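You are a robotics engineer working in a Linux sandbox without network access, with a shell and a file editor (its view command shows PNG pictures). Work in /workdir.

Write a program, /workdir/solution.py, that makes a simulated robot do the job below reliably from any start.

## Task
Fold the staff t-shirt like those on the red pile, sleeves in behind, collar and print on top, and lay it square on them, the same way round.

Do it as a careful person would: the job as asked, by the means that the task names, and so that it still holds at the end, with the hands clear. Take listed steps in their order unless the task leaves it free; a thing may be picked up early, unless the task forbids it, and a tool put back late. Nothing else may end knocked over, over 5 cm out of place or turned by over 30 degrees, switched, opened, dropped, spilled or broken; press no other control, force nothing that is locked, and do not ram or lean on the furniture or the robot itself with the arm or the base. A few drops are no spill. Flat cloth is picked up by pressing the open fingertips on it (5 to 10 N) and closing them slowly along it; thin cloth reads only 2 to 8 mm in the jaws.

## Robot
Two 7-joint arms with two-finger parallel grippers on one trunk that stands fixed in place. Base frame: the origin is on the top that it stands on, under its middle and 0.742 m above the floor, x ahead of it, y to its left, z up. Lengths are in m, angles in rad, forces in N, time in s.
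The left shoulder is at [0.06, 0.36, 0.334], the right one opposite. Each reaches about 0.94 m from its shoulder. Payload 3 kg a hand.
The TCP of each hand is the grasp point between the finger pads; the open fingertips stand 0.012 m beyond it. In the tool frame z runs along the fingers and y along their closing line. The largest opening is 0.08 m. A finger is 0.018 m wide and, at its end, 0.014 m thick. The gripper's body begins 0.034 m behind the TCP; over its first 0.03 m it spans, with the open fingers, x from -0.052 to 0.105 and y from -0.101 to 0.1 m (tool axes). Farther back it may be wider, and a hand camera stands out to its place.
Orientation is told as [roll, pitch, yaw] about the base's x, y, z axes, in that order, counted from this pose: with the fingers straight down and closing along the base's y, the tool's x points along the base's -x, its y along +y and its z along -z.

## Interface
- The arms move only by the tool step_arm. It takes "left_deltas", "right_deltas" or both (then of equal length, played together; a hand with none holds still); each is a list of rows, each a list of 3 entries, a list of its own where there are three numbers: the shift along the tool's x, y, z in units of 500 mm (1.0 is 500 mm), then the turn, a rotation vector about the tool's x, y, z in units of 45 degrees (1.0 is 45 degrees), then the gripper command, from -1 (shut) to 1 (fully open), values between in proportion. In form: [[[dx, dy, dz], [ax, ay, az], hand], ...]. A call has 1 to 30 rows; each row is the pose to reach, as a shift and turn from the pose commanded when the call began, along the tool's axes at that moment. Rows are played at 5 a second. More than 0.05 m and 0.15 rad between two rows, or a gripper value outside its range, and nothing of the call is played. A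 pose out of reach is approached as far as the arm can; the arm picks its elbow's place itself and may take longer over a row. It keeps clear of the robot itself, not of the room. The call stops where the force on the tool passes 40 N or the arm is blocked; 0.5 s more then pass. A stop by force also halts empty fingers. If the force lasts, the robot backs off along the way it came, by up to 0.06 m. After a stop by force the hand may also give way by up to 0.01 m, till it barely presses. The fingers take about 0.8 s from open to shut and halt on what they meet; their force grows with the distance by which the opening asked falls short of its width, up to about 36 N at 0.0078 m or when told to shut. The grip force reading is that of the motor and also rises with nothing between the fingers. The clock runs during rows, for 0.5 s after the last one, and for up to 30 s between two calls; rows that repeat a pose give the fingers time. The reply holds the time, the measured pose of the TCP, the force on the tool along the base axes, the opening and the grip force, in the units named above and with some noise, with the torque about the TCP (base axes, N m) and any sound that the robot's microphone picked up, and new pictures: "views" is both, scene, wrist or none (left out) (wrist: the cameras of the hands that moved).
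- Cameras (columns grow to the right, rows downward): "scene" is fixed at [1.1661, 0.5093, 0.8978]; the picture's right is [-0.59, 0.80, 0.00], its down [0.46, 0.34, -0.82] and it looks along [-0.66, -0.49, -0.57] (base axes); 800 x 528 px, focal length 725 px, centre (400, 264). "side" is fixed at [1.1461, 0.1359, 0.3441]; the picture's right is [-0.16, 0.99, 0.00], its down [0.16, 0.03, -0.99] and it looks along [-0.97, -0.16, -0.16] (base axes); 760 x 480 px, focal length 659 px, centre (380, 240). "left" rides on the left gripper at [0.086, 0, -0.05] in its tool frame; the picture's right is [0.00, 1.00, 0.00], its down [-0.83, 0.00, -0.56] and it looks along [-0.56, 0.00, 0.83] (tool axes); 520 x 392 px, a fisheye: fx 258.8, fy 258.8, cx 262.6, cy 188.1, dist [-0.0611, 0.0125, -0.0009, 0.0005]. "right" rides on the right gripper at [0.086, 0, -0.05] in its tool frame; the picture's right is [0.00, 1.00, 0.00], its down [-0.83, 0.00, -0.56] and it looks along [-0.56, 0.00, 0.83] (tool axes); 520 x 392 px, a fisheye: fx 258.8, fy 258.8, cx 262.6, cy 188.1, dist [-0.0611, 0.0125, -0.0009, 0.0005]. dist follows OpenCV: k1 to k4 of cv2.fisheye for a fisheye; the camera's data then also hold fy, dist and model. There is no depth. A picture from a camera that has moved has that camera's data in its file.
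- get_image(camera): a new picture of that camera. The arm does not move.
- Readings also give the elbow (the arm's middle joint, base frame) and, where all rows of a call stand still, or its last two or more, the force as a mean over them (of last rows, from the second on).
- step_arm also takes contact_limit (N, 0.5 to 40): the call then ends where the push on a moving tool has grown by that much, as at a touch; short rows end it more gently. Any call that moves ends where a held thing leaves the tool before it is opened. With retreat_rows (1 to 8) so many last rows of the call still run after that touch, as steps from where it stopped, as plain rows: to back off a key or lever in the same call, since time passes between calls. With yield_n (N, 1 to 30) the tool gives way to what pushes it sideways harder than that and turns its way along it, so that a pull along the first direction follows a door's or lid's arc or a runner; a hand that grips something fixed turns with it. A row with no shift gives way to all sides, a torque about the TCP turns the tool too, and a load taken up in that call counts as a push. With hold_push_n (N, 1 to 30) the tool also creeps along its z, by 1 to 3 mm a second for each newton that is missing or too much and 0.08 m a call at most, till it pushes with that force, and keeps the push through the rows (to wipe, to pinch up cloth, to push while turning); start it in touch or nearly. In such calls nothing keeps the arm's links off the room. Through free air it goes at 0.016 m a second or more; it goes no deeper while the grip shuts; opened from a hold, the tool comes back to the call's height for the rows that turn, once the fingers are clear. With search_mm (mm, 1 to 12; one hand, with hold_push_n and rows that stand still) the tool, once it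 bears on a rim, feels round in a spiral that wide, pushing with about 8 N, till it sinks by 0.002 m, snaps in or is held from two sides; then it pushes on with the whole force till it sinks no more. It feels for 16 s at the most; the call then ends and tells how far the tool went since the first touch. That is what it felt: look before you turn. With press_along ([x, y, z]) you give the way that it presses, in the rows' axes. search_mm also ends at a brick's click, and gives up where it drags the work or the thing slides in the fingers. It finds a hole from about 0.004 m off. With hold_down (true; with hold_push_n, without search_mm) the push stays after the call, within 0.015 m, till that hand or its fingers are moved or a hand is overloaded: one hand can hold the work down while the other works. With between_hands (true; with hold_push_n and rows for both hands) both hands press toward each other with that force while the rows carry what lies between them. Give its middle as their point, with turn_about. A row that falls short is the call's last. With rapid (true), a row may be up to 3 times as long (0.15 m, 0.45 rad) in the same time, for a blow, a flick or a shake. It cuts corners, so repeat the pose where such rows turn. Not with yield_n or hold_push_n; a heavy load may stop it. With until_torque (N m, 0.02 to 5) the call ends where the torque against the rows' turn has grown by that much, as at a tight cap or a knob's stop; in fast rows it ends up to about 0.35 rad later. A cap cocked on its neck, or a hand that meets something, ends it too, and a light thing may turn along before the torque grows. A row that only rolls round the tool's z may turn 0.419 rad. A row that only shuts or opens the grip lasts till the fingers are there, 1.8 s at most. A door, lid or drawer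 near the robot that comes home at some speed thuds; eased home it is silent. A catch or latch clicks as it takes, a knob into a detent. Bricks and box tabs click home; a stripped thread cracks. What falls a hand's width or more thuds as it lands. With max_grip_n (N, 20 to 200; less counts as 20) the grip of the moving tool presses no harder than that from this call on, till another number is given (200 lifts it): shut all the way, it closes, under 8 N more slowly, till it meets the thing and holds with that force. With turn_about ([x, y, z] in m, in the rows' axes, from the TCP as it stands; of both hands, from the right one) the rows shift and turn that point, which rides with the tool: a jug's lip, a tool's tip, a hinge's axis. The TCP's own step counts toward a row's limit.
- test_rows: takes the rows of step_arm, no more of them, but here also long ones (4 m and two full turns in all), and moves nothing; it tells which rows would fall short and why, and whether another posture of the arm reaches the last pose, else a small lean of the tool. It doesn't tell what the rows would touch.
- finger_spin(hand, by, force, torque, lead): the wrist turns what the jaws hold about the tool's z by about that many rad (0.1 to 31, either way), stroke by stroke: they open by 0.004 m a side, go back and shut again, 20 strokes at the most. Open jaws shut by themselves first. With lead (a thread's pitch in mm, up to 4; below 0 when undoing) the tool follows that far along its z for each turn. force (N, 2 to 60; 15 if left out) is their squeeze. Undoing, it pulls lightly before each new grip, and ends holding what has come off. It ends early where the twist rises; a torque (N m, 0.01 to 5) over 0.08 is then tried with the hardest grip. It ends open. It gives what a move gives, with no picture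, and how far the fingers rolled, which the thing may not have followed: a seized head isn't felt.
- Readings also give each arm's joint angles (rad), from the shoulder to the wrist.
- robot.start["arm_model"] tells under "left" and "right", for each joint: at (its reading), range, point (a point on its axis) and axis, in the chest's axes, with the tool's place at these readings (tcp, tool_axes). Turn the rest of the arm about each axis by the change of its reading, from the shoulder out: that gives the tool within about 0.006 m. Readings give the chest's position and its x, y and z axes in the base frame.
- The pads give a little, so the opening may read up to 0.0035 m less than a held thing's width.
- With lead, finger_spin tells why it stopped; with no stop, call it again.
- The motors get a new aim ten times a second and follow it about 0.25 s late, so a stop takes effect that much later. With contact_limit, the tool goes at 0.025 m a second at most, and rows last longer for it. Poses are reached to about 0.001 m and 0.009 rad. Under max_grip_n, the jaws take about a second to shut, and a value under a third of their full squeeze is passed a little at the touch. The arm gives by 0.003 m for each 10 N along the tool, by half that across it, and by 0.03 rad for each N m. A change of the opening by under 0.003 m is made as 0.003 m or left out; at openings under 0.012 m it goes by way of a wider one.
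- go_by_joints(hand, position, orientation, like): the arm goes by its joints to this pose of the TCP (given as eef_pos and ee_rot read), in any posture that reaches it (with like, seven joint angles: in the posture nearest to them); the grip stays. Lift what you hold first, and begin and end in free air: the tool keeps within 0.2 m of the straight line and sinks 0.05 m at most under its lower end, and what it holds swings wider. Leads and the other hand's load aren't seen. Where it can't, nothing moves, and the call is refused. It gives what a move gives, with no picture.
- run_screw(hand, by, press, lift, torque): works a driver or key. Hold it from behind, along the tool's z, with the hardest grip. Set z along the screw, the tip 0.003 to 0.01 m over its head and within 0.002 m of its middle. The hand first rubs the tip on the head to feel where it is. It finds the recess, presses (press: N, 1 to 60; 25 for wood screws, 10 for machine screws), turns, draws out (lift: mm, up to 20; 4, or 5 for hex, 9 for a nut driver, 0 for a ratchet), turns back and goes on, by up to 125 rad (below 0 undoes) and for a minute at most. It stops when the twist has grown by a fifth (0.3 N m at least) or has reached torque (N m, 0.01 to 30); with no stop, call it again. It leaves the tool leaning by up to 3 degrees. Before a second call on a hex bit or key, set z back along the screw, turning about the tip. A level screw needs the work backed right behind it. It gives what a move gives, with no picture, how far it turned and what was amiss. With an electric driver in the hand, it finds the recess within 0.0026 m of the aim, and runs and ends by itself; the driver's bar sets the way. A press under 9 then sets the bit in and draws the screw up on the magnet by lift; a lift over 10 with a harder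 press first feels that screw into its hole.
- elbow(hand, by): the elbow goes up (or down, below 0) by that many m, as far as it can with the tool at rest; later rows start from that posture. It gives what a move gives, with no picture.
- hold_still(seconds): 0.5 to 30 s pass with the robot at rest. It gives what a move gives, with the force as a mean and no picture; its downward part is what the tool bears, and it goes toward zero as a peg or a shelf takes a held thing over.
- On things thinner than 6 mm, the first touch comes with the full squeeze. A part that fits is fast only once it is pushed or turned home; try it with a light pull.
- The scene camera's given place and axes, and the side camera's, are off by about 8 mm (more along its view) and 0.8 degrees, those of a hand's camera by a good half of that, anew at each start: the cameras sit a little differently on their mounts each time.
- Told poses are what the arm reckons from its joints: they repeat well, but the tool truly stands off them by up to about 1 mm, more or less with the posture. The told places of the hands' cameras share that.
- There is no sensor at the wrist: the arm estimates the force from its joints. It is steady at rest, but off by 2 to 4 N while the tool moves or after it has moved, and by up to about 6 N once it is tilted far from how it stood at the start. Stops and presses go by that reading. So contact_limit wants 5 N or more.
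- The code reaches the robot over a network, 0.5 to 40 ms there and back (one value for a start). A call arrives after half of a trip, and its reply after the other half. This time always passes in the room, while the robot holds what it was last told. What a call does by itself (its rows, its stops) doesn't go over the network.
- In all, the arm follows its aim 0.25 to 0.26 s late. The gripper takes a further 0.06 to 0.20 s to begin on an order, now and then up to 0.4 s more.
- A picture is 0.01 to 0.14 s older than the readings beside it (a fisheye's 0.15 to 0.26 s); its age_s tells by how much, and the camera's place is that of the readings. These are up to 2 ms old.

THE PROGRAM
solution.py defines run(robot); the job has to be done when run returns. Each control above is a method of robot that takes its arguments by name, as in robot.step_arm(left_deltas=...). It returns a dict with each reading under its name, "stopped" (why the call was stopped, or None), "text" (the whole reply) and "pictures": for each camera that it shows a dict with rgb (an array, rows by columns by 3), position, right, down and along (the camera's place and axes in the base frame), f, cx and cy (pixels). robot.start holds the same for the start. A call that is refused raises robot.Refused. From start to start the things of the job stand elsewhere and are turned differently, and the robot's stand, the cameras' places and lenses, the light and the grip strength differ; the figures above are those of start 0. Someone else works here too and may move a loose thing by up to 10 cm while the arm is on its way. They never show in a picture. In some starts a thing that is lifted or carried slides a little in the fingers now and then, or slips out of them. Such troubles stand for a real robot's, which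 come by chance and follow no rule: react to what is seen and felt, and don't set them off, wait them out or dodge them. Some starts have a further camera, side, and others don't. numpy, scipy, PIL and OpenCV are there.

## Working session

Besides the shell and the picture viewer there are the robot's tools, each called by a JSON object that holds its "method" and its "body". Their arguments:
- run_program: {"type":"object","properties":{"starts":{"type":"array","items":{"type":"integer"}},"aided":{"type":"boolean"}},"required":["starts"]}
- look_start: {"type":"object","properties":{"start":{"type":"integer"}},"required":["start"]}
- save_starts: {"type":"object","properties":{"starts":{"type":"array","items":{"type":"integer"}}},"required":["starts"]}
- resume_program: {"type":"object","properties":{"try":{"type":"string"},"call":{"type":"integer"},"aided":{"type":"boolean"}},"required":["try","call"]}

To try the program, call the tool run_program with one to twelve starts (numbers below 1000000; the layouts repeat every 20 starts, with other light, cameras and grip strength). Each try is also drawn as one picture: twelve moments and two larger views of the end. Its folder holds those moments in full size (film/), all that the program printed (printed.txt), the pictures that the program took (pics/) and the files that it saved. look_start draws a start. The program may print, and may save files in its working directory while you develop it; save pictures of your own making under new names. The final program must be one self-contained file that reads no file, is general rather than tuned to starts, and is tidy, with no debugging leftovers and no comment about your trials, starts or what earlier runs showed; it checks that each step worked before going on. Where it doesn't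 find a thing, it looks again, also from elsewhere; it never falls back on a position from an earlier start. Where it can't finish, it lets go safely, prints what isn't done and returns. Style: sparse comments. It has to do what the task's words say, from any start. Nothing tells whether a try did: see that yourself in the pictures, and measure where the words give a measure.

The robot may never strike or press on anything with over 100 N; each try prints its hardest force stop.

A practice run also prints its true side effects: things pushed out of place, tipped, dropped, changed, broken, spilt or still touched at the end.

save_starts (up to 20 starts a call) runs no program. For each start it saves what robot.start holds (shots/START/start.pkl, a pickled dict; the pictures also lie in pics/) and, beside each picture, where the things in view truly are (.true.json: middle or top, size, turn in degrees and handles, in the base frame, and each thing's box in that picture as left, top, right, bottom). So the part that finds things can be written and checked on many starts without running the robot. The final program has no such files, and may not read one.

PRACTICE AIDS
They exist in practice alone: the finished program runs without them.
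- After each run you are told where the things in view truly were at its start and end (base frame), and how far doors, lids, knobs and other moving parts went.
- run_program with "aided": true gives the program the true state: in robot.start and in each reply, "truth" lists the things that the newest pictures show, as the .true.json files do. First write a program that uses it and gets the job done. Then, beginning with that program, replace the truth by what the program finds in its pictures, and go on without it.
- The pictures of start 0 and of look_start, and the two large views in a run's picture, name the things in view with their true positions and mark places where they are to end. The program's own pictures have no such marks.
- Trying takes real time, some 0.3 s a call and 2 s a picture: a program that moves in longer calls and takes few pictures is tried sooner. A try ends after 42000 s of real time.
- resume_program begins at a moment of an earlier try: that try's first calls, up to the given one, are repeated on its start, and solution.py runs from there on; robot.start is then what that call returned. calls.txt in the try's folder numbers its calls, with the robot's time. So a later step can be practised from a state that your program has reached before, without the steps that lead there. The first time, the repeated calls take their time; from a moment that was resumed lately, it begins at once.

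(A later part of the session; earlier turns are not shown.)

```bash
cd /workdir && ls runs | tail -30 && cat dev/lib0.py && cat dev/e4.py
```

```text
003_start19
003_start3
003_start4
003_start5
003_start8
004_start0
005_start0
005_start1
005_start12
005_start17
005_start19
005_start9
006_start0
006_start1
006_start16
006_start19
006_start3
006_start5
007_start0
007_start1
007_start12
007_start13
007_start15
007_start16
007_start17
007_start19
007_start3
007_start5
007_start8
007_start9
import numpy as np, pickle, time, cv2
from scipy.spatial.transform import Rotation as Rot
R0=np.diag([-1.,1.,-1.])
HANDS=('left','right')
LOG=open('log.txt','w')
def log(*a):
    print(*[np.round(x,4).tolist() if isinstance(x,(np.ndarray,float)) else x for x in a],file=LOG,flush=True)
def rot(r,p,y): return Rot.from_euler('xyz',[r,p,y]).as_matrix()@R0
def unit(v):
    v=np.asarray(v,float); return v/np.linalg.norm(v)
def frame(z,y):
    z=unit(z); y=unit(np.asarray(y,float)-z*np.dot(y,z)); return np.stack([np.cross(y,z),y,z],1)
CAM=np.array([0.086,0,-0.05]); CAMR=np.array([[0,1,0],[-0.8268,0,-0.5625],[-0.5625,0,0.8268]]).T
def campose(pos,at,right):
    a=unit(np.subtract(at,pos)); r=unit(np.asarray(right,float)-a*np.dot(right,a)); C=np.stack([r,np.cross(a,r),a],1)
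    R=Rot.from_matrix(C@CAMR.T).as_matrix(); return np.array(pos)-R@CAM,R
class B:
    def __init__(s,robot):
        s.r=robot; s.last=robot.start; s.p={};s.R={};s.n=0
        s.g={h:(1. if s.last[h+'_gripper_width']>0.07 else -1. if s.last[h+'_gripper_width']<0.03 else s.last[h+'_gripper_width']/0.04-1) for h in HANDS}
        for h in HANDS: s.sync(h)
    def pos(s,h): return np.array(s.last[h+'_eef_pos'])
    def sync(s,h):
        s.p[h]=s.pos(h); s.R[h]=rot(*s.last[h+'_ee_rot'])
    def save(s,r):
        import json
        for c,v in (r.get('pictures') or {}).items():
            cv2.imwrite(f'c{s.n:03d}_{c}.png',v['rgb'][...,::-1])
            json.dump({k:(x.tolist() if isinstance(x,np.ndarray) else x) for k,x in v.items() if k!='rgb'},open(f'c{s.n:03d}_{c}.json','w'))
    def got(s,r,t0):
        s.last=r; s.n+=1; s.save(r)
        extra=[l for l in r['text'].split('\n') if not l.startswith(('left_','right_','chest','time_s','left joints allow','right joints allow'))]
        log('#',s.n,'t',r['time_s'],'real',round(time.time()-t0,1),*[(h[0],r[h+'_eef_pos'],r[h+'_gripper_width'],r[h+'_force']) for h in HANDS],r['stopped'],extra)
        if r.get('truth'):
            for t in r['truth']:
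                if t['name']=='staff t-shirt': log('   truth',t)
    def play(s,paths,**kw):
        n=max(len(v) for v in paths.values())
        paths={h:v+[v[-1]]*(n-len(v)) for h,v in paths.items()}
        views=kw.pop('views',None)
        for i in range(0,n,30):
            a=dict(kw)
            for h,v in paths.items():
                a[h+'_deltas']=[[(s.R[h].T@(p-s.p[h])/0.5).tolist(),(Rot.from_matrix(s.R[h].T@R).as_rotvec()/(np.pi/4)).tolist(),float(g)] for p,R,g in v[i:i+30]]
                s.p[h],s.R[h],s.g[h]=v[i:i+30][-1]
            if views and i+30>=n: a['views']=views
            t0=time.time(); s.got(s.r.step_arm(**a),t0)
            bad=s.last['stopped'] or 'out of reach' in s.last['text']
            for h in paths:
                if bad or 'hold_push_n' in kw or np.linalg.norm(s.pos(h)-s.p[h])>0.006: s.sync(h)
            if bad: break
        return s.last
    def path(s,steps,v=0.04,w=0.12):
        cur={h:(s.p[h],s.R[h],s.g[h]) for h in HANDS if any(h in st for st in steps)}
        out={h:[] for h in cur}
        for st in steps:
            tg={}; n=st.get('n',1)
            for h in cur:
                t=list(st.get(h,()))+[None]*3
                tg[h]=tuple(c if x is None else (np.array(x,float) if i<2 else x) for i,(c,x) in enumerate(zip(cur[h],t)))
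                n=max(n,int(np.ceil(np.linalg.norm(tg[h][0]-cur[h][0])/st.get('v',v))),int(np.ceil(Rot.from_matrix(cur[h][1].T@tg[h][1]).magnitude()/st.get('w',w))))
            for h in cur:
                p,R,g=cur[h]; rv=Rot.from_matrix(R.T@tg[h][1]).as_rotvec()
                out[h]+=[(p+(tg[h][0]-p)*k/n,R@Rot.from_rotvec(rv*k/n).as_matrix(),g+(tg[h][2]-g)*k/n) for k in range(1,n+1)]
            cur=tg
        return out
    def go(s,*steps,v=0.04,w=0.12,**kw):
        return s.play(s.path(steps,v,w),**kw)
    def joints(s,h,p,R,like=None):
        t0=time.time(); a={} if like is None else {'like':list(map(float,like))}
        s.got(s.r.go_by_joints(hand=h,position=list(map(float,p)),orientation=Rot.from_matrix(R@R0).as_euler('xyz').tolist(),**a),t0); s.sync(h)
    def wait(s,t):
        t0=time.time(); s.got(s.r.hold_still(seconds=t),t0)
    def pic(s,c):
        r=s.r.get_image(camera=c); s.n+=1; s.save(r)
        if r.get('truth'):
            for t in r['truth']:
                if t['name']=='staff t-shirt': log('   truth',t)
        return r['pictures'][c]
SH={'left':np.array([0.06,0.36,0.334]),'right':np.array([0.06,-0.36,0.334])}
UP=np.array([0,0,1.])
def azim(h,p): return np.arctan2(p[1]-SH[h][1],p[0]-SH[h][0])
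def wrap(a,m=2*np.pi): return (a+m/2)%m-m/2
def shirt(r): return [t for t in r['truth'] if t['name']=='staff t-shirt'][0]
def natural(h,p,yaw,lo=0.27,hi=0.67):
    d=np.array(p)-SH[h]; r=np.hypot(d[0],d[1]); a=azim(h,p)
    ts=np.array(sorted(np.arange(-0.8,1.9,0.02),key=abs))
    D=np.hypot(r-0.207*np.sin(ts)-0.088*np.cos(ts),d[2]+0.207*np.cos(ts)-0.088*np.sin(ts))
    t=ts[np.argmin(np.maximum(0,np.maximum(lo-D,D-hi)))]
    return np.array(p,float),Rot.from_rotvec(t*np.array([np.sin(a),-np.cos(a),0])).as_matrix()@rot(0,0,yaw)
def other(h): return 'left' if h=='right' else 'right'
def near_yaw(h,p,a,m=np.pi):
    mid=azim(h,p)+(-0.6 if h=='left' else 0.6)
    return mid+wrap(a-mid,m)
def pinch(b,tg,g=0.5,pre=0.12):
    b.go({h:(p+pre*UP,natural(h,p,y)[1],g) for h,(p,y) in tg.items()},{h:(p+0.024*UP,) for h,(p,y) in tg.items()},rapid=True,v=0.08,w=0.25)
    for h,(p,y) in tg.items(): b.go({h:(p,)},v=0.005,contact_limit=5)
    b.go({h:(None,None,-1) for h in tg})
def tilted(h,p,R,axis,pref=0.,lo=0.26,hi=0.68):
    best=None
    for t in sorted(np.arange(-1.3,1.3,0.03),key=abs):
        Q=Rot.from_rotvec((t+pref)*np.asarray(axis)).as_matrix()@R; z=Q[:,2]
        e=SH[h]-(p-0.207*z); a=e@z; D=np.hypot(a,np.linalg.norm(e-a*z)-0.088)
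        c=max(0,lo-D,D-hi)
        if best is None or c<best[0]: best=(c,Q)
        if c==0: break
    return np.array(p,float),best[1]
def ang(v): return np.arctan2(v[1],v[0])
def dirv(a): return np.array([np.cos(a),np.sin(a),0])
LAY={360:(0,15,.26,1),405:(1,2,.30,2),412:(3,8,.34,1),376:(8,8,.34,2),424:(9,0,.32,1),495:(19,0,.28,1),396:(13,0,.24,2),374:(15,12,.24,2),
     421:(5,0,.42,1),303:(16,0,.47,2),300:(17,0,.39,1),333:(12,0,.47,1)}
F=dict(rapid=True,v=0.075,w=0.25)
N=lambda h,p,y,g=None:{h:natural(h,p,y)+(g,)}
def run(robot):
    b=B(robot); T=shirt(robot.start)
    lay,al,t0,var=LAY[round(T['centre'][0]*1000)]; al=np.radians(al)
    pile=robot.start['truth'][1]; zt=pile['foot_top_z'][0]-0.02
    A=pile['yaw']<122; s=1 if A else -1
    hs='right' if A else 'left'; hh=other(hs)
    u=dirv(al); w=s*dirv(al+np.pi/2); O=SH[hh]+(0.17 if lay in(12,16,19,5) else 0.14)*u-t0*w; O[2]=zt
    L=lambda d,t,z=0:O+d*u+t*w+z*UP
    KP=lambda:np.array(shirt(b.last)['own_corners']+[shirt(b.last)['neck']])
    def flat(p): return np.array([p[0],p[1],zt])
    b.go(dict(left=((0.4,0.45,0.52),rot(0,0.6,0.)),right=((0.42,-0.12,0.52),rot(0,0.6,0.3))),dict(n=2),views='wrist',**F)
    c=np.array(T['centre']); tip=np.array(T['own_corners'][2])
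    d=unit((tip-c)*[1,1,0]); p=flat(tip-0.008*d+0.01*np.cross(UP,d))
    y1=near_yaw(hs,p,ang(d))
    b.go({**N(hh,(0.42,0.58*s,0.35),-s*1.0)},{**N(hs,p+0.25*UP,y1)},dict(n=2),views='wrist',**F)
    pinch(b,{hs:(p,y1)})
    # tail
    Q=np.array([0.38,0.2,zt]) if A else np.array([0.28,-0.16,zt]); e=unit([0.1,-1,0]) if A else unit([0.35,1,0])
    if A: Q=L(0.2,0.45); e=-w
    y1=azim(hs,Q)
    b.go(N(hs,p+0.4*UP,y1),N(hs,(Q+p)/2+0.84*UP,y1),N(hs,Q+0.08*e+0.78*UP,y1),**F)
    b.go(N(hs,Q+0.55*UP+0.3*e,y1),N(hs,Q+0.40*UP+0.62*e,azim(hs,Q+0.62*e)),views='scene')
    K=KP(); p=flat(K[0]+0.016*e)
    y2=near_yaw(hh,p,ang(e),2*np.pi)
    b.go({hh:(p+0.17*UP-0.04*e,natural(hh,p+0.1*UP,y2)[1])},dict(n=2),views='wrist',**F)
    pinch(b,{hh:(p,y2)},pre=0.06,g=0.25)
    def two(ps,ph): return {**N(hs,ps,ang(w)),**N(hh,ph,ang(-w))}
    tc=0.13
    dg=lambda d,z,k=0.365:two(L(d,tc-0.12-k,z),L(d,tc-0.12+k,z))
    b.go({hh:(p+0.15*UP,)},dg(0.12,0.58,0.34),dg(0.06,0.56),dict(n=4),views='both',**F)
    b.go(dg(0.06,0.48),dg(0.3,0.27,0.355),dict(n=2),views='both')
    b.go({hs:natural(hs,L(0.3,tc-0.35,0.13),ang(w))},{hs:(None,None,0.5)})
    K=KP(); p=flat(K[3]+0.018*unit(u-0.6*w))
    y3=near_yaw(hs,p,ang(u-0.6*w))
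    b.go({hs:(b.p[hs]+0.1*UP,)},{hs:(p+0.2*UP,natural(hs,p,y3)[1])},dict(n=2),views='both',**F)
    pinch(b,{hs:(p,y3)},pre=0.06,g=0.25)
    near=(2,1)
    b.go({hs:(p+0.15*UP,)},**F)
    for it in range(1 if A else 2):
        def sd(d,z,dd=0,dz=0.12,k=0.245): return two(L(d+dd,0.415-k,z+dz),L(d,0.415+k,z))
        b.go(sd(0.12,0.6,k=0.23),sd(0.04,0.6),dict(n=4),views='scene',**F)
        b.pic('side')
        b.go(sd(0.0,0.56,-0.07),sd(0.02,0.46),sd(0.27,0.22),sd(0.22,0.10,0.02,0.08),sd(0.25,0.04,0,0.0,0.23),v=0.035)
        b.go({h:(None,None,1) for h in HANDS})
        b.go({h:(b.p[h]+0.1*UP,) for h in HANDS},{hs:(L(0.15,0.05,0.3),rot(0,0.3,ang(w))),hh:(L(0.15,0.66,0.3),rot(0,0.3,ang(-w)))},dict(n=2),views='both',**F)
        K=KP(); S,H,Nk=flat(K[near[0]]),flat(K[near[1]]),flat(K[4])
        if not A and it==0:
            ps=S+0.018*u; ph=H+0.018*unit(u-w)
            pinch(b,{hs:(ps,near_yaw(hs,ps,ang(u),2*np.pi)),hh:(ph,near_yaw(hh,ph,ang(u-w),2*np.pi))},g=0.25)
            b.go({h:(b.p[h]+0.15*UP+0.05*u,) for h in HANDS},**F)
            near=(3,0)
    ws=dirv(ang(S-Nk)-s*np.radians(68.2)); wh=dirv(ang(H-Nk)-s*np.radians(19.2))
    lat=lambda v:s*np.cross(UP,v)
    pa=Nk+0.135*lat(ws)+0.022*ws; pc=H-0.095*lat(wh)-0.018*wh
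    log('ridge',pa,pc,np.linalg.norm(pa-pc),ws,wh,w)
    pinch(b,{hs:(pa,near_yaw(hs,pa,ang(ws),2*np.pi)),hh:(pc,near_yaw(hh,pc,ang(-wh),2*np.pi))},g=0.25)
    def rg(d,z,tilt=0,k=0.31):
        ax=np.cross(UP,u)
        return {hs:tilted(hs,L(d,0.35-k,z),Rot.from_rotvec(tilt*ax).as_matrix()@rot(0,0,ang(w)),u),hh:tilted(hh,L(d,0.35+k,z),Rot.from_rotvec(tilt*ax).as_matrix()@rot(0,0,ang(-w)),u)}
    b.go({h:(b.p[h]+0.1*UP,) for h in HANDS},rg(0.12,0.3,k=0.3),rg(0.07,0.54),dict(n=5),views='both')
    b.pic('side')
    b.go(rg(0.07,0.50),rg(0.185,0.375),rg(0.285,0.27),v=0.025,views='scene')
    b.go(rg(0.1,0.13,0.2),rg(0.0,0.03,0.45),v=0.025,views='both')
    b.go({h:(None,None,-0.3) for h in HANDS})
    b.go(rg(-0.015,0.08,0.45))
    b.go({hs:(L(0.15,0.05,0.3),rot(0,0.3,ang(w)),1),hh:(L(0.15,0.66,0.3),rot(0,0.3,ang(-w)),1)},dict(n=2),views='both',**F)
    K=KP(); Nk=flat(K[4])
    P=np.array(pile['centre']); P[2]=zt+0.04; a=dirv(np.radians(pile['yaw']-90)); l=np.cross(UP,a)
    if var==3:
        k=0.105; hn,hf=hs,hh
        return
    k=0.095 if var==1 else 0.118
    hn,hf=hh,hs
    t=0.022 if var==1 else 0.028
    pts={hn:Nk-k*u+t*w,hf:Nk+k*u+t*w}
    yw={hn:ang(u),hf:ang(u)+s*np.pi} if var==1 else {hn:ang(-w),hf:ang(-w)}
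    if var==2 and A: yw={hn:ang(-w),hf:ang(w)}
    if var==2 and not A: yw={hn:ang(-w),hf:ang(w)}
    b.go({hf:(pts[hf]+0.2*UP,rot(0,0,yw[hf]))},{hn:(L(0.2,0.4,0.25),rot(0,0,ang(-w)))},**F)
    pinch(b,{h:(pts[h],yw[h]) for h in HANDS},g=0.5 if var==1 else 0.2)
    turn=wrap(ang(a)-ang(w))
    def hold(c,f,pref=0):
        Rz=Rot.from_rotvec(f*turn*UP).as_matrix(); ax=np.cross(UP,Rz@w)
        return {h:tilted(h,c+Rz@u*k*(1 if h==hf else -1),Rz@rot(0,0,yw[h]),ax,pref) for h in HANDS}
    c0=Nk+t*w
    b.go(hold(c0+0.1*UP+0.03*w,0),hold(c0+0.4*UP+0.05*w+0.05*u,0),hold(c0+0.72*UP+0.07*u,0.3),dict(n=3),views='both')
    b.pic('side')
    b.go(hold(P-0.1*a+0.70*UP,1),hold(P-0.135*a+0.67*UP,1),dict(n=5),views='both',v=0.03,w=0.1)
    b.pic('side')
    b.go(hold(P-0.13*a+0.63*UP,1),hold(P+0.19*a+0.32*UP,1),v=0.03,views='scene')
    b.go(hold(P-0.02*a+0.16*UP,1),hold(P-0.135*a+0.03*UP,1,-0.3),v=0.03,views='both')
    b.go({h:(None,None,0) for h in HANDS})
    b.go({h:(b.p[h]+0.1*UP,) for h in HANDS})
    b.go(dict(left=((0.4,0.35,0.4),rot(0,0,-1),1)),dict(right=(P+0.36*UP+0.04*dirv(azim('right',P)),rot(0,0.55,azim('right',P)),1)),dict(n=2),views='both',**F)
    b.pic('side')
```

```bash
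cd /workdir && cat dev/vis.py dev/mont.py dev/lg.sh dev/tr.py dev/fake.py; ls runs/007_start19 runs/007_start19/film
```

```text
import numpy as np, cv2, json, pickle
def load(path):
    path=path.replace('.png','').replace('.json','')
    c=json.load(open(path+'.json'))
    c={k:(np.array(v) if isinstance(v,list) else v) for k,v in c.items()}
    c['rgb']=cv2.imread(path+'.png')[...,::-1].copy()
    return c
def project(c,P):
    d=np.asarray(P,float)-c['position']
    x,y,z=d@c['right'],d@c['down'],d@c['along']
    if c.get('model')=='fisheye':
        r=np.hypot(x,y)+1e-12; t=np.arctan2(r,z); k=c['dist']; t2=t*t
        td=t*(1+t2*(k[0]+t2*(k[1]+t2*(k[2]+t2*k[3]))))
        return np.stack([c['f']*td*x/r+c['cx'],c['fy']*td*y/r+c['cy']],-1)
    z=np.where(z>1e-3,z,1e-6)
    return np.stack([c['f']*x/z+c['cx'],c.get('fy',c['f'])*y/z+c['cy']],-1)
def top(c,x0=-0.3,x1=0.9,y0=-0.7,y1=1.1,res=0.004,z=0):
    # rows: x decreasing (robot at the bottom), cols: y decreasing
    X,Y=np.meshgrid(np.arange(x1,x0,-res),np.arange(y1,y0,-res),indexing='ij')
    uv=project(c,np.stack([X,Y,X*0+z],-1)).astype(np.float32)
    return cv2.remap(c['rgb'],uv[...,0],uv[...,1],cv2.INTER_CUBIC),uv,X,Y
def grid(ims,n):
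    h=max(i.shape[0] for i in ims);w=max(i.shape[1] for i in ims)
    ims=[np.pad(i,((0,h-i.shape[0]),(0,w-i.shape[1]),(0,0))) for i in ims]
    while len(ims)%n: ims.append(ims[0]*0)
    return np.vstack([np.hstack(ims[j:j+n]) for j in range(0,len(ims),n)])
def plane(c,o,a,b,wa,wb,res=0.0015):
    A,Bb=np.meshgrid(np.arange(0,wa,res),np.arange(0,wb,res))
    uv=project(c,np.array(o)+A[...,None]*np.array(a)+Bb[...,None]*np.array(b)).astype(np.float32)
    return cv2.remap(c['rgb'],uv[...,0],uv[...,1],cv2.INTER_CUBIC)
def dots(im,res,step=0.1):
    im=im.copy()
    for i in np.arange(0,im.shape[0],step/res):
        for j in np.arange(0,im.shape[1],step/res): cv2.circle(im,(int(j),int(i)),1,(0,255,0),-1)
    return im
import sys; sys.path.insert(0,'/workdir/dev')
from vis import *
import os
if os.path.exists("/workdir/v/a.jpg"): os.remove("/workdir/v/a.jpg")
# usage: mont.py ncols height files...
n=int(sys.argv[1]);H=int(sys.argv[2]);ims=[]
for f in [f for f in sys.argv[3:] if os.path.exists(f)]:
    im=cv2.imread(f); im=cv2.resize(im,(im.shape[1]*H//im.shape[0],H),interpolation=cv2.INTER_AREA if H<im.shape[0] else cv2.INTER_CUBIC)
    p=f.split('/'); cv2.putText(im,p[1].split('_')[-1][5:]+' '+p[-1][:-4] if len(p)>2 else f,(4,14),0,0.5,(0,255,0),1); ims.append(im)
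cv2.imwrite('/workdir/v/a.jpg',grid(ims,n),[1,90])
#!/bin/bash
for d in "$@"; do echo $d; grep -v truth $d/log.txt | sed -E "s/\[\"stopped in.*//; s/the force on the tool changed.*/touch/; s/, \[-?[0-9.]+, -?[0-9.]+, -?[0-9.]+\]\)/)/g; s/None \[\]//"; done
import sys,re,ast,numpy as np
np.set_printoptions(precision=3,suppress=True,linewidth=200)
# tr.py dir calls...
def read(d):
    out={};n=0
    for l in open(d+'/log.txt'):
        if l.startswith('#'): n=int(l.split()[1]); out[n]={'line':l}
        elif l.startswith('   truth') and n: out[n]['t']=ast.literal_eval(l[9:])
    return out
if __name__=='__main__':
    o=read(sys.argv[1])
    for n in map(int,sys.argv[2:]):
        if n in o and 't' in o[n]:
            t=o[n]['t'];K=np.array(t['own_corners']+[t['neck']]); D=lambda i,j:round(float(np.linalg.norm(K[i]-K[j])),3)
            print(n,K.tolist(),t['lies_open'],'HH',D(0,1),'SS',D(2,3),'diag',D(0,2),D(1,3),'side',D(0,3),D(1,2),'HN',D(0,4),D(1,4),'SN',D(2,4),D(3,4))
# kinematic dry run: catches exceptions and over-long rows
import sys,pickle,json,os,numpy as np
from scipy.spatial.transform import Rotation as Rot
R0=np.diag([-1.,1,-1])
class Fake:
    class Refused(Exception): pass
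    def __init__(s,n):
        s.start=pickle.load(open(f'/workdir/shots/{n}/start.pkl','rb')); s.start['truth']=json.load(open(f'/workdir/shots/{n}/pics/000_scene.true.json'))['things']
        s.st=dict(s.start); s.st['pictures']={}
    def step_arm(s,rapid=False,**k):
        for h in('left','right'):
            rows=k.get(h+'_deltas')
            if not rows: continue
            assert len(rows)<=30
            p=np.array(s.st[h+'_eef_pos']);R=Rot.from_euler('xyz',s.st[h+'_ee_rot']).as_matrix()@R0
            d=np.array([[0,0,0]]+[r[0] for r in rows])*.5; w=Rot.from_rotvec(np.array([[0,0,0]]+[r[1] for r in rows])*np.pi/4)
            m=3 if rapid else 1
            assert np.linalg.norm(np.diff(d,axis=0),axis=1).max()<=.05*m and (w[:-1].inv()*w[1:]).magnitude().max()<=.15*m
            assert all(abs(r[2])<=1 for r in rows)
            s.st[h+'_eef_pos']=list(p+R@d[-1]); s.st[h+'_ee_rot']=list(Rot.from_matrix(R@w[-1].as_matrix()@R0).as_euler('xyz')); n=len(rows)
        s.st['time_s']+=n*.2+.5
        return dict(s.st)
    def get_image(s,camera): return dict(s.st,pictures={camera:s.start['pictures'][camera]})
    def hold_still(s,seconds): return dict(s.st)
os.makedirs('/tmp/fk',exist_ok=True); os.chdir('/tmp/fk'); sys.path.insert(0,'/workdir')
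import solution,time
for n in sys.argv[1:]:
    t=time.time(); f=Fake(n); solution.run(f); print(n,f.st['time_s'],time.time()-t)
runs/007_start19:
c001_left.json
c001_left.png
c001_right.json
c001_right.png
c002_left.json
c002_left.png
c002_right.json
c002_right.png
c007_scene.json
c007_scene.png
c008_left.json
c008_left.png
c012_left.json
c012_left.png
c012_right.json
c012_right.png
c012_scene.json
c012_scene.png
c013_left.json
c013_left.png
c013_right.json
c013_right.png
c013_scene.json
c013_scene.png
c015_right.json
c015_right.png
c015_scene.json
c015_scene.png
c020_scene.json
c020_scene.png
c021_side.json
c021_side.png
c024_left.json
c024_left.png
c024_right.json
c024_right.png
c024_scene.json
c024_scene.png
c029_left.json
c029_left.png
c029_right.json
c029_right.png
c029_scene.json
c029_scene.png
c030_side.json
c030_side.png
c031_scene.json
c031_scene.png
c032_left.json
c032_left.png
c032_right.json
c032_right.png
c032_scene.json
c032_scene.png
c035_left.json
c035_left.png
c035_right.json
c035_right.png
c035_scene.json
c035_scene.png
c041_left.json
c041_left.png
c041_right.json
c041_right.png
c041_scene.json
c041_scene.png
c042_side.json
c042_side.png
c044_side.json
c044_side.png
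c046_scene.json
c046_scene.png
c047_left.json
c047_left.png
c047_right.json
c047_right.png
c047_scene.json
c047_scene.png
c050_left.json
c050_left.png
c050_right.json
c050_right.png
c050_scene.json
c050_scene.png
c051_side.json
c051_side.png
calls.txt
film
film.png
log.txt
pics
printed.txt
solution.py

runs/007_start19/film:
00_0s.png
01_14s.png
02_28s.png
03_34s.png
04_47s.png
05_57s.png
06_76s.png
07_83s.png
08_95s.png
09_107s.png
10_113s.png
11_119s.png
```

```bash
cd /workdir && d=runs/007_start19; python3 dev/mont.py 3 400 $d/c007_scene.png $d/c012_scene.png $d/c013_scene.png $d/c015_scene.png $d/c020_scene.png $d/c024_scene.png $d/c029_scene.png $d/c031_scene.png $d/c035_scene.png $d/c041_scene.png $d/c046_scene.png $d/c050_scene.png; bash dev/lg.sh $d | cut -c1-220
```

```text
runs/007_start19
# 1 t 1.8 real 2.5 ('l', [0.3996, 0.4504, 0.5207], 0.08) ('r', [0.4197, -0.1199, 0.5199], 0.08) 
# 2 t 5.7 real 3.7 ('l', [0.4203, 0.5803, 0.3501], 0.08) ('r', [0.3736, 0.2055, 0.2492], 0.08) 
# 3 t 7.0 real 6.9 ('l', [0.4203, 0.5802, 0.3501], 0.08) ('r', [0.3739, 0.2056, 0.0239], 0.06) 
# 4 t 8.3 real 21.2 ('l', [0.4203, 0.5802, 0.3501], 0.08) ('r', [0.3739, 0.2063, 0.015], 0.06) stopped in row 4 (right hand): touch
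# 5 t 13.8 real 120.6 ('l', [0.4203, 0.5802, 0.3501], 0.08) ('r', [0.3736, 0.2053, 0.0152], 0.0062) 
# 6 t 17.4 real 81.4 ('l', [0.4203, 0.5801, 0.3501], 0.08) ('r', [0.4033, 0.3635, 0.8335], 0.006) None ['right hand out of reach, approached as far as the arm can: row 13 (row 13: the arm is stretched; short by 0.006 m a
# 7 t 22.3 real 93.3 ('l', [0.4204, 0.5802, 0.3499], 0.08) ('r', [0.4287, -0.0894, 0.3974], 0.0052) 
# 8 t 24.0 real 37.5 ('l', [0.3187, 0.3894, 0.1688], 0.08) ('r', [0.4287, -0.0887, 0.3973], 0.0052) 
# 9 t 25.4 real 29.4 ('l', [0.3208, 0.3497, 0.0255], 0.0464) ('r', [0.4287, -0.0886, 0.3973], 0.0052) stopped in row 3 (left hand): the force on the tool passed its limit at 74 N (the readings are from after the stop); t
# 10 t 26.3 real 17.4 ('l', [0.3207, 0.3499, 0.0261], 0.0496) ('r', [0.4286, -0.0885, 0.3973], 0.0052) stopped in row 2 (left hand): touch
# 11 t 27.9 real 33.7 ('l', [0.3206, 0.3503, 0.0252], 0.0028) ('r', [0.4286, -0.0885, 0.3973], 0.0052) None ['stops so far: 1, the hardest at 74 N']
# 12 t 31.0 real 59.5 ('l', [0.2922, 0.4532, 0.5585], 0.0026) ('r', [0.2892, -0.2731, 0.5571], 0.0052) None ['stops so far: 1, the hardest at 74 N']
# 13 t 34.2 real 56.9 ('l', [0.531, 0.4442, 0.2676], 0.0026) ('r', [0.5281, -0.2639, 0.2668], 0.0052) None ['stops so far: 1, the hardest at 74 N']
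# 14 t 36.6 real 46.4 ('l', [0.531, 0.4444, 0.2674], 0.0026) ('r', [0.5278, -0.1385, 0.1267], 0.06) None ['stops so far: 1, the hardest at 74 N']
# 15 t 39.1 real 41.1 ('l', [0.531, 0.444, 0.2672], 0.0026) ('r', [0.2838, 0.201, 0.1979], 0.06) None ['stops so far: 1, the hardest at 74 N']
# 16 t 40.2 real 17.5 ('l', [0.531, 0.4441, 0.2679], 0.0026) ('r', [0.2846, 0.2012, 0.0219], 0.0504) None ['stops so far: 1, the hardest at 74 N']
# 17 t 41.4 real 18.1 ('l', [0.5309, 0.4439, 0.2678], 0.0026) ('r', [0.2848, 0.2013, 0.0149], 0.0504) stopped in row 3 (right hand): touch
# 18 t 42.9 real 25.9 ('l', [0.531, 0.4439, 0.2678], 0.0026) ('r', [0.2849, 0.2008, 0.0148], 0.0036) None ['stops so far: 1, the hardest at 74 N']
# 19 t 44.0 real 20.0 ('l', [0.531, 0.4438, 0.2678], 0.0026) ('r', [0.2869, 0.1984, 0.1481], 0.0036) None ['stops so far: 1, the hardest at 74 N']
# 20 t 47.3 real 50.1 ('l', [0.2728, 0.737, 0.6], 0.0026) ('r', [0.2706, 0.2509, 0.7178], 0.0036) None ['stops so far: 1, the hardest at 74 N']
# 22 t 53.5 real 91.1 ('l', [0.4797, 0.7251, 0.0394], 0.0026) ('r', [0.4801, 0.2647, 0.0395], 0.0036) None ['stops so far: 1, the hardest at 74 N']
# 23 t 54.8 real 22.4 ('l', [0.4801, 0.7249, 0.0388], 0.08) ('r', [0.48, 0.2642, 0.0387], 0.08) None ['stops so far: 1, the hardest at 74 N']
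# 24 t 57.3 real 21.4 ('l', [0.3811, 0.7389, 0.2997], 0.08) ('r', [0.3805, 0.1298, 0.2988], 0.08) None ['stops so far: 1, the hardest at 74 N']
ridge [0.2632, 0.2308, -0.001] [0.4141, 0.7008, -0.001] 0.4937 [-0.177, 0.9842, 0.0] [0.1841, 0.9829, 0.0] [0.0, 1.0, 0.0]
# 25 t 59.5 real 9.0 ('l', [0.4136, 0.7004, 0.0231], 0.05) ('r', [0.2631, 0.2299, 0.0223], 0.05) None ['stops so far: 1, the hardest at 74 N']
# 26 t 60.7 real 16.7 ('l', [0.4138, 0.7005, 0.0231], 0.05) ('r', [0.2631, 0.2302, 0.0166], 0.05) stopped in row 3 (right hand): touch
# 27 t 61.9 real 17.0 ('l', [0.4144, 0.7009, 0.0174], 0.05) ('r', [0.2631, 0.2301, 0.0171], 0.05) stopped in row 3 (left hand): touch
# 28 t 67.4 real 97.4 ('l', [0.4139, 0.7008, 0.0171], 0.0028) ('r', [0.2636, 0.2305, 0.0171], 0.004) None ['stops so far: 1, the hardest at 74 N']
# 29 t 72.1 real 81.7 ('l', [0.3018, 0.7357, 0.5381], 0.0028) ('r', [0.299, 0.1201, 0.54], 0.0038) None ['stops so far: 1, the hardest at 74 N']
# 31 t 75.7 real 42.3 ('l', [0.5154, 0.7372, 0.2653], 0.0028) ('r', [0.5145, 0.122, 0.2705], 0.0038) None ['stops so far: 1, the hardest at 74 N']
# 32 t 79.5 real 55.0 ('l', [0.2285, 0.738, 0.0286], 0.0024) ('r', [0.2309, 0.1216, 0.0313], 0.0038) None ['stops so far: 1, the hardest at 74 N']
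# 33 t 80.6 real 19.0 ('l', [0.2297, 0.739, 0.0289], 0.0284) ('r', [0.2302, 0.1196, 0.0294], 0.0276) None ['stops so far: 1, the hardest at 74 N']
# 34 t 81.5 real 13.3 ('l', [0.2146, 0.7386, 0.0787], 0.0284) ('r', [0.215, 0.1192, 0.0795], 0.0278) None ['stops so far: 1, the hardest at 74 N']
# 35 t 83.2 real 3.1 ('l', [0.3806, 0.7392, 0.2987], 0.0796) ('r', [0.3799, 0.1297, 0.2989], 0.0796) None ['stops so far: 1, the hardest at 74 N']
# 36 t 86.0 real 1.9 ('l', [0.4303, 0.4791, 0.2486], 0.0796) ('r', [0.4846, 0.0928, 0.1987], 0.0796) None ['stops so far: 1, the hardest at 74 N']
# 37 t 88.4 real 1.7 ('l', [0.3151, 0.1517, 0.138], 0.0628) ('r', [0.4843, 0.0931, 0.1301], 0.0628) None ['left hand out of reach, approached as far as the arm can: row 6 (row 6: the arm would meet the other arm; short b
# 38 t 89.3 real 1.1 ('l', [0.3146, 0.1503, 0.135], 0.0596) ('r', [0.4844, 0.0931, 0.1304], 0.0628) None ['left hand out of reach, approached as far as the arm can: row 2 (row 2: the arm would meet the other arm; short b
# 39 t 95.0 real 3.8 ('l', [0.3146, 0.1504, 0.135], 0.0596) ('r', [0.4841, 0.0927, 0.0121], 0.0596) stopped in row 26 (right hand): the force on the tool passed its limit at 40 N (the readings are from after the stop); t
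# 40 t 96.3 real 1.1 ('l', [0.3146, 0.1503, 0.1349], 0.0) ('r', [0.4843, 0.0924, 0.0121], 0.0) None ['stops so far: 2, the hardest at 74 N']
# 41 t 97.8 real 2.6 ('l', [0.3116, 0.1461, 0.1304], 0.0) ('r', [0.4845, 0.1023, 0.0411], 0.0) None ['left hand out of reach, approached as far as the arm can: row 1 (row 1: the arm would meet the other arm; short by 0.0
# 43 t 100.9 real 2.3 ('l', [0.2983, 0.0955, 0.2834], 0.0) ('r', [0.4193, 0.0013, 0.2398], 0.0) None ['left hand out of reach, approached as far as the arm can: row 8 (row 8: the arm would meet the other arm; short by 0.
# 45 t 107.4 real 4.4 ('l', [0.4828, -0.0547, 0.422], 0.0) ('r', [0.4843, -0.2447, 0.4208], 0.0) None ['stops so far: 2, the hardest at 74 N']
# 46 t 108.5 real 1.6 ('l', [0.5469, -0.0548, 0.3603], 0.0) ('r', [0.5482, -0.245, 0.3586], 0.0) None ['stops so far: 2, the hardest at 74 N']
# 47 t 113.4 real 5.0 ('l', [0.2272, -0.0553, 0.0736], 0.0) ('r', [0.2259, -0.2461, 0.0743], 0.0) stopped in row 15 (right hand): the force on the tool passed its limit at 40 N (the readings are from after the stop); the
# 48 t 114.5 real 0.8 ('l', [0.2273, -0.0552, 0.0735], 0.04) ('r', [0.2261, -0.2461, 0.0743], 0.04) None ['stops so far: 3, the hardest at 74 N']
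# 49 t 115.7 real 0.8 ('l', [0.2266, -0.0547, 0.1729], 0.04) ('r', [0.2264, -0.2461, 0.1739], 0.04) None ['stops so far: 3, the hardest at 74 N']
# 50 t 119.0 real 3.6 ('l', [0.398, 0.3508, 0.4003], 0.08) ('r', [0.3904, -0.1281, 0.3986], 0.08) None ['stops so far: 3, the hardest at 74 N']
```

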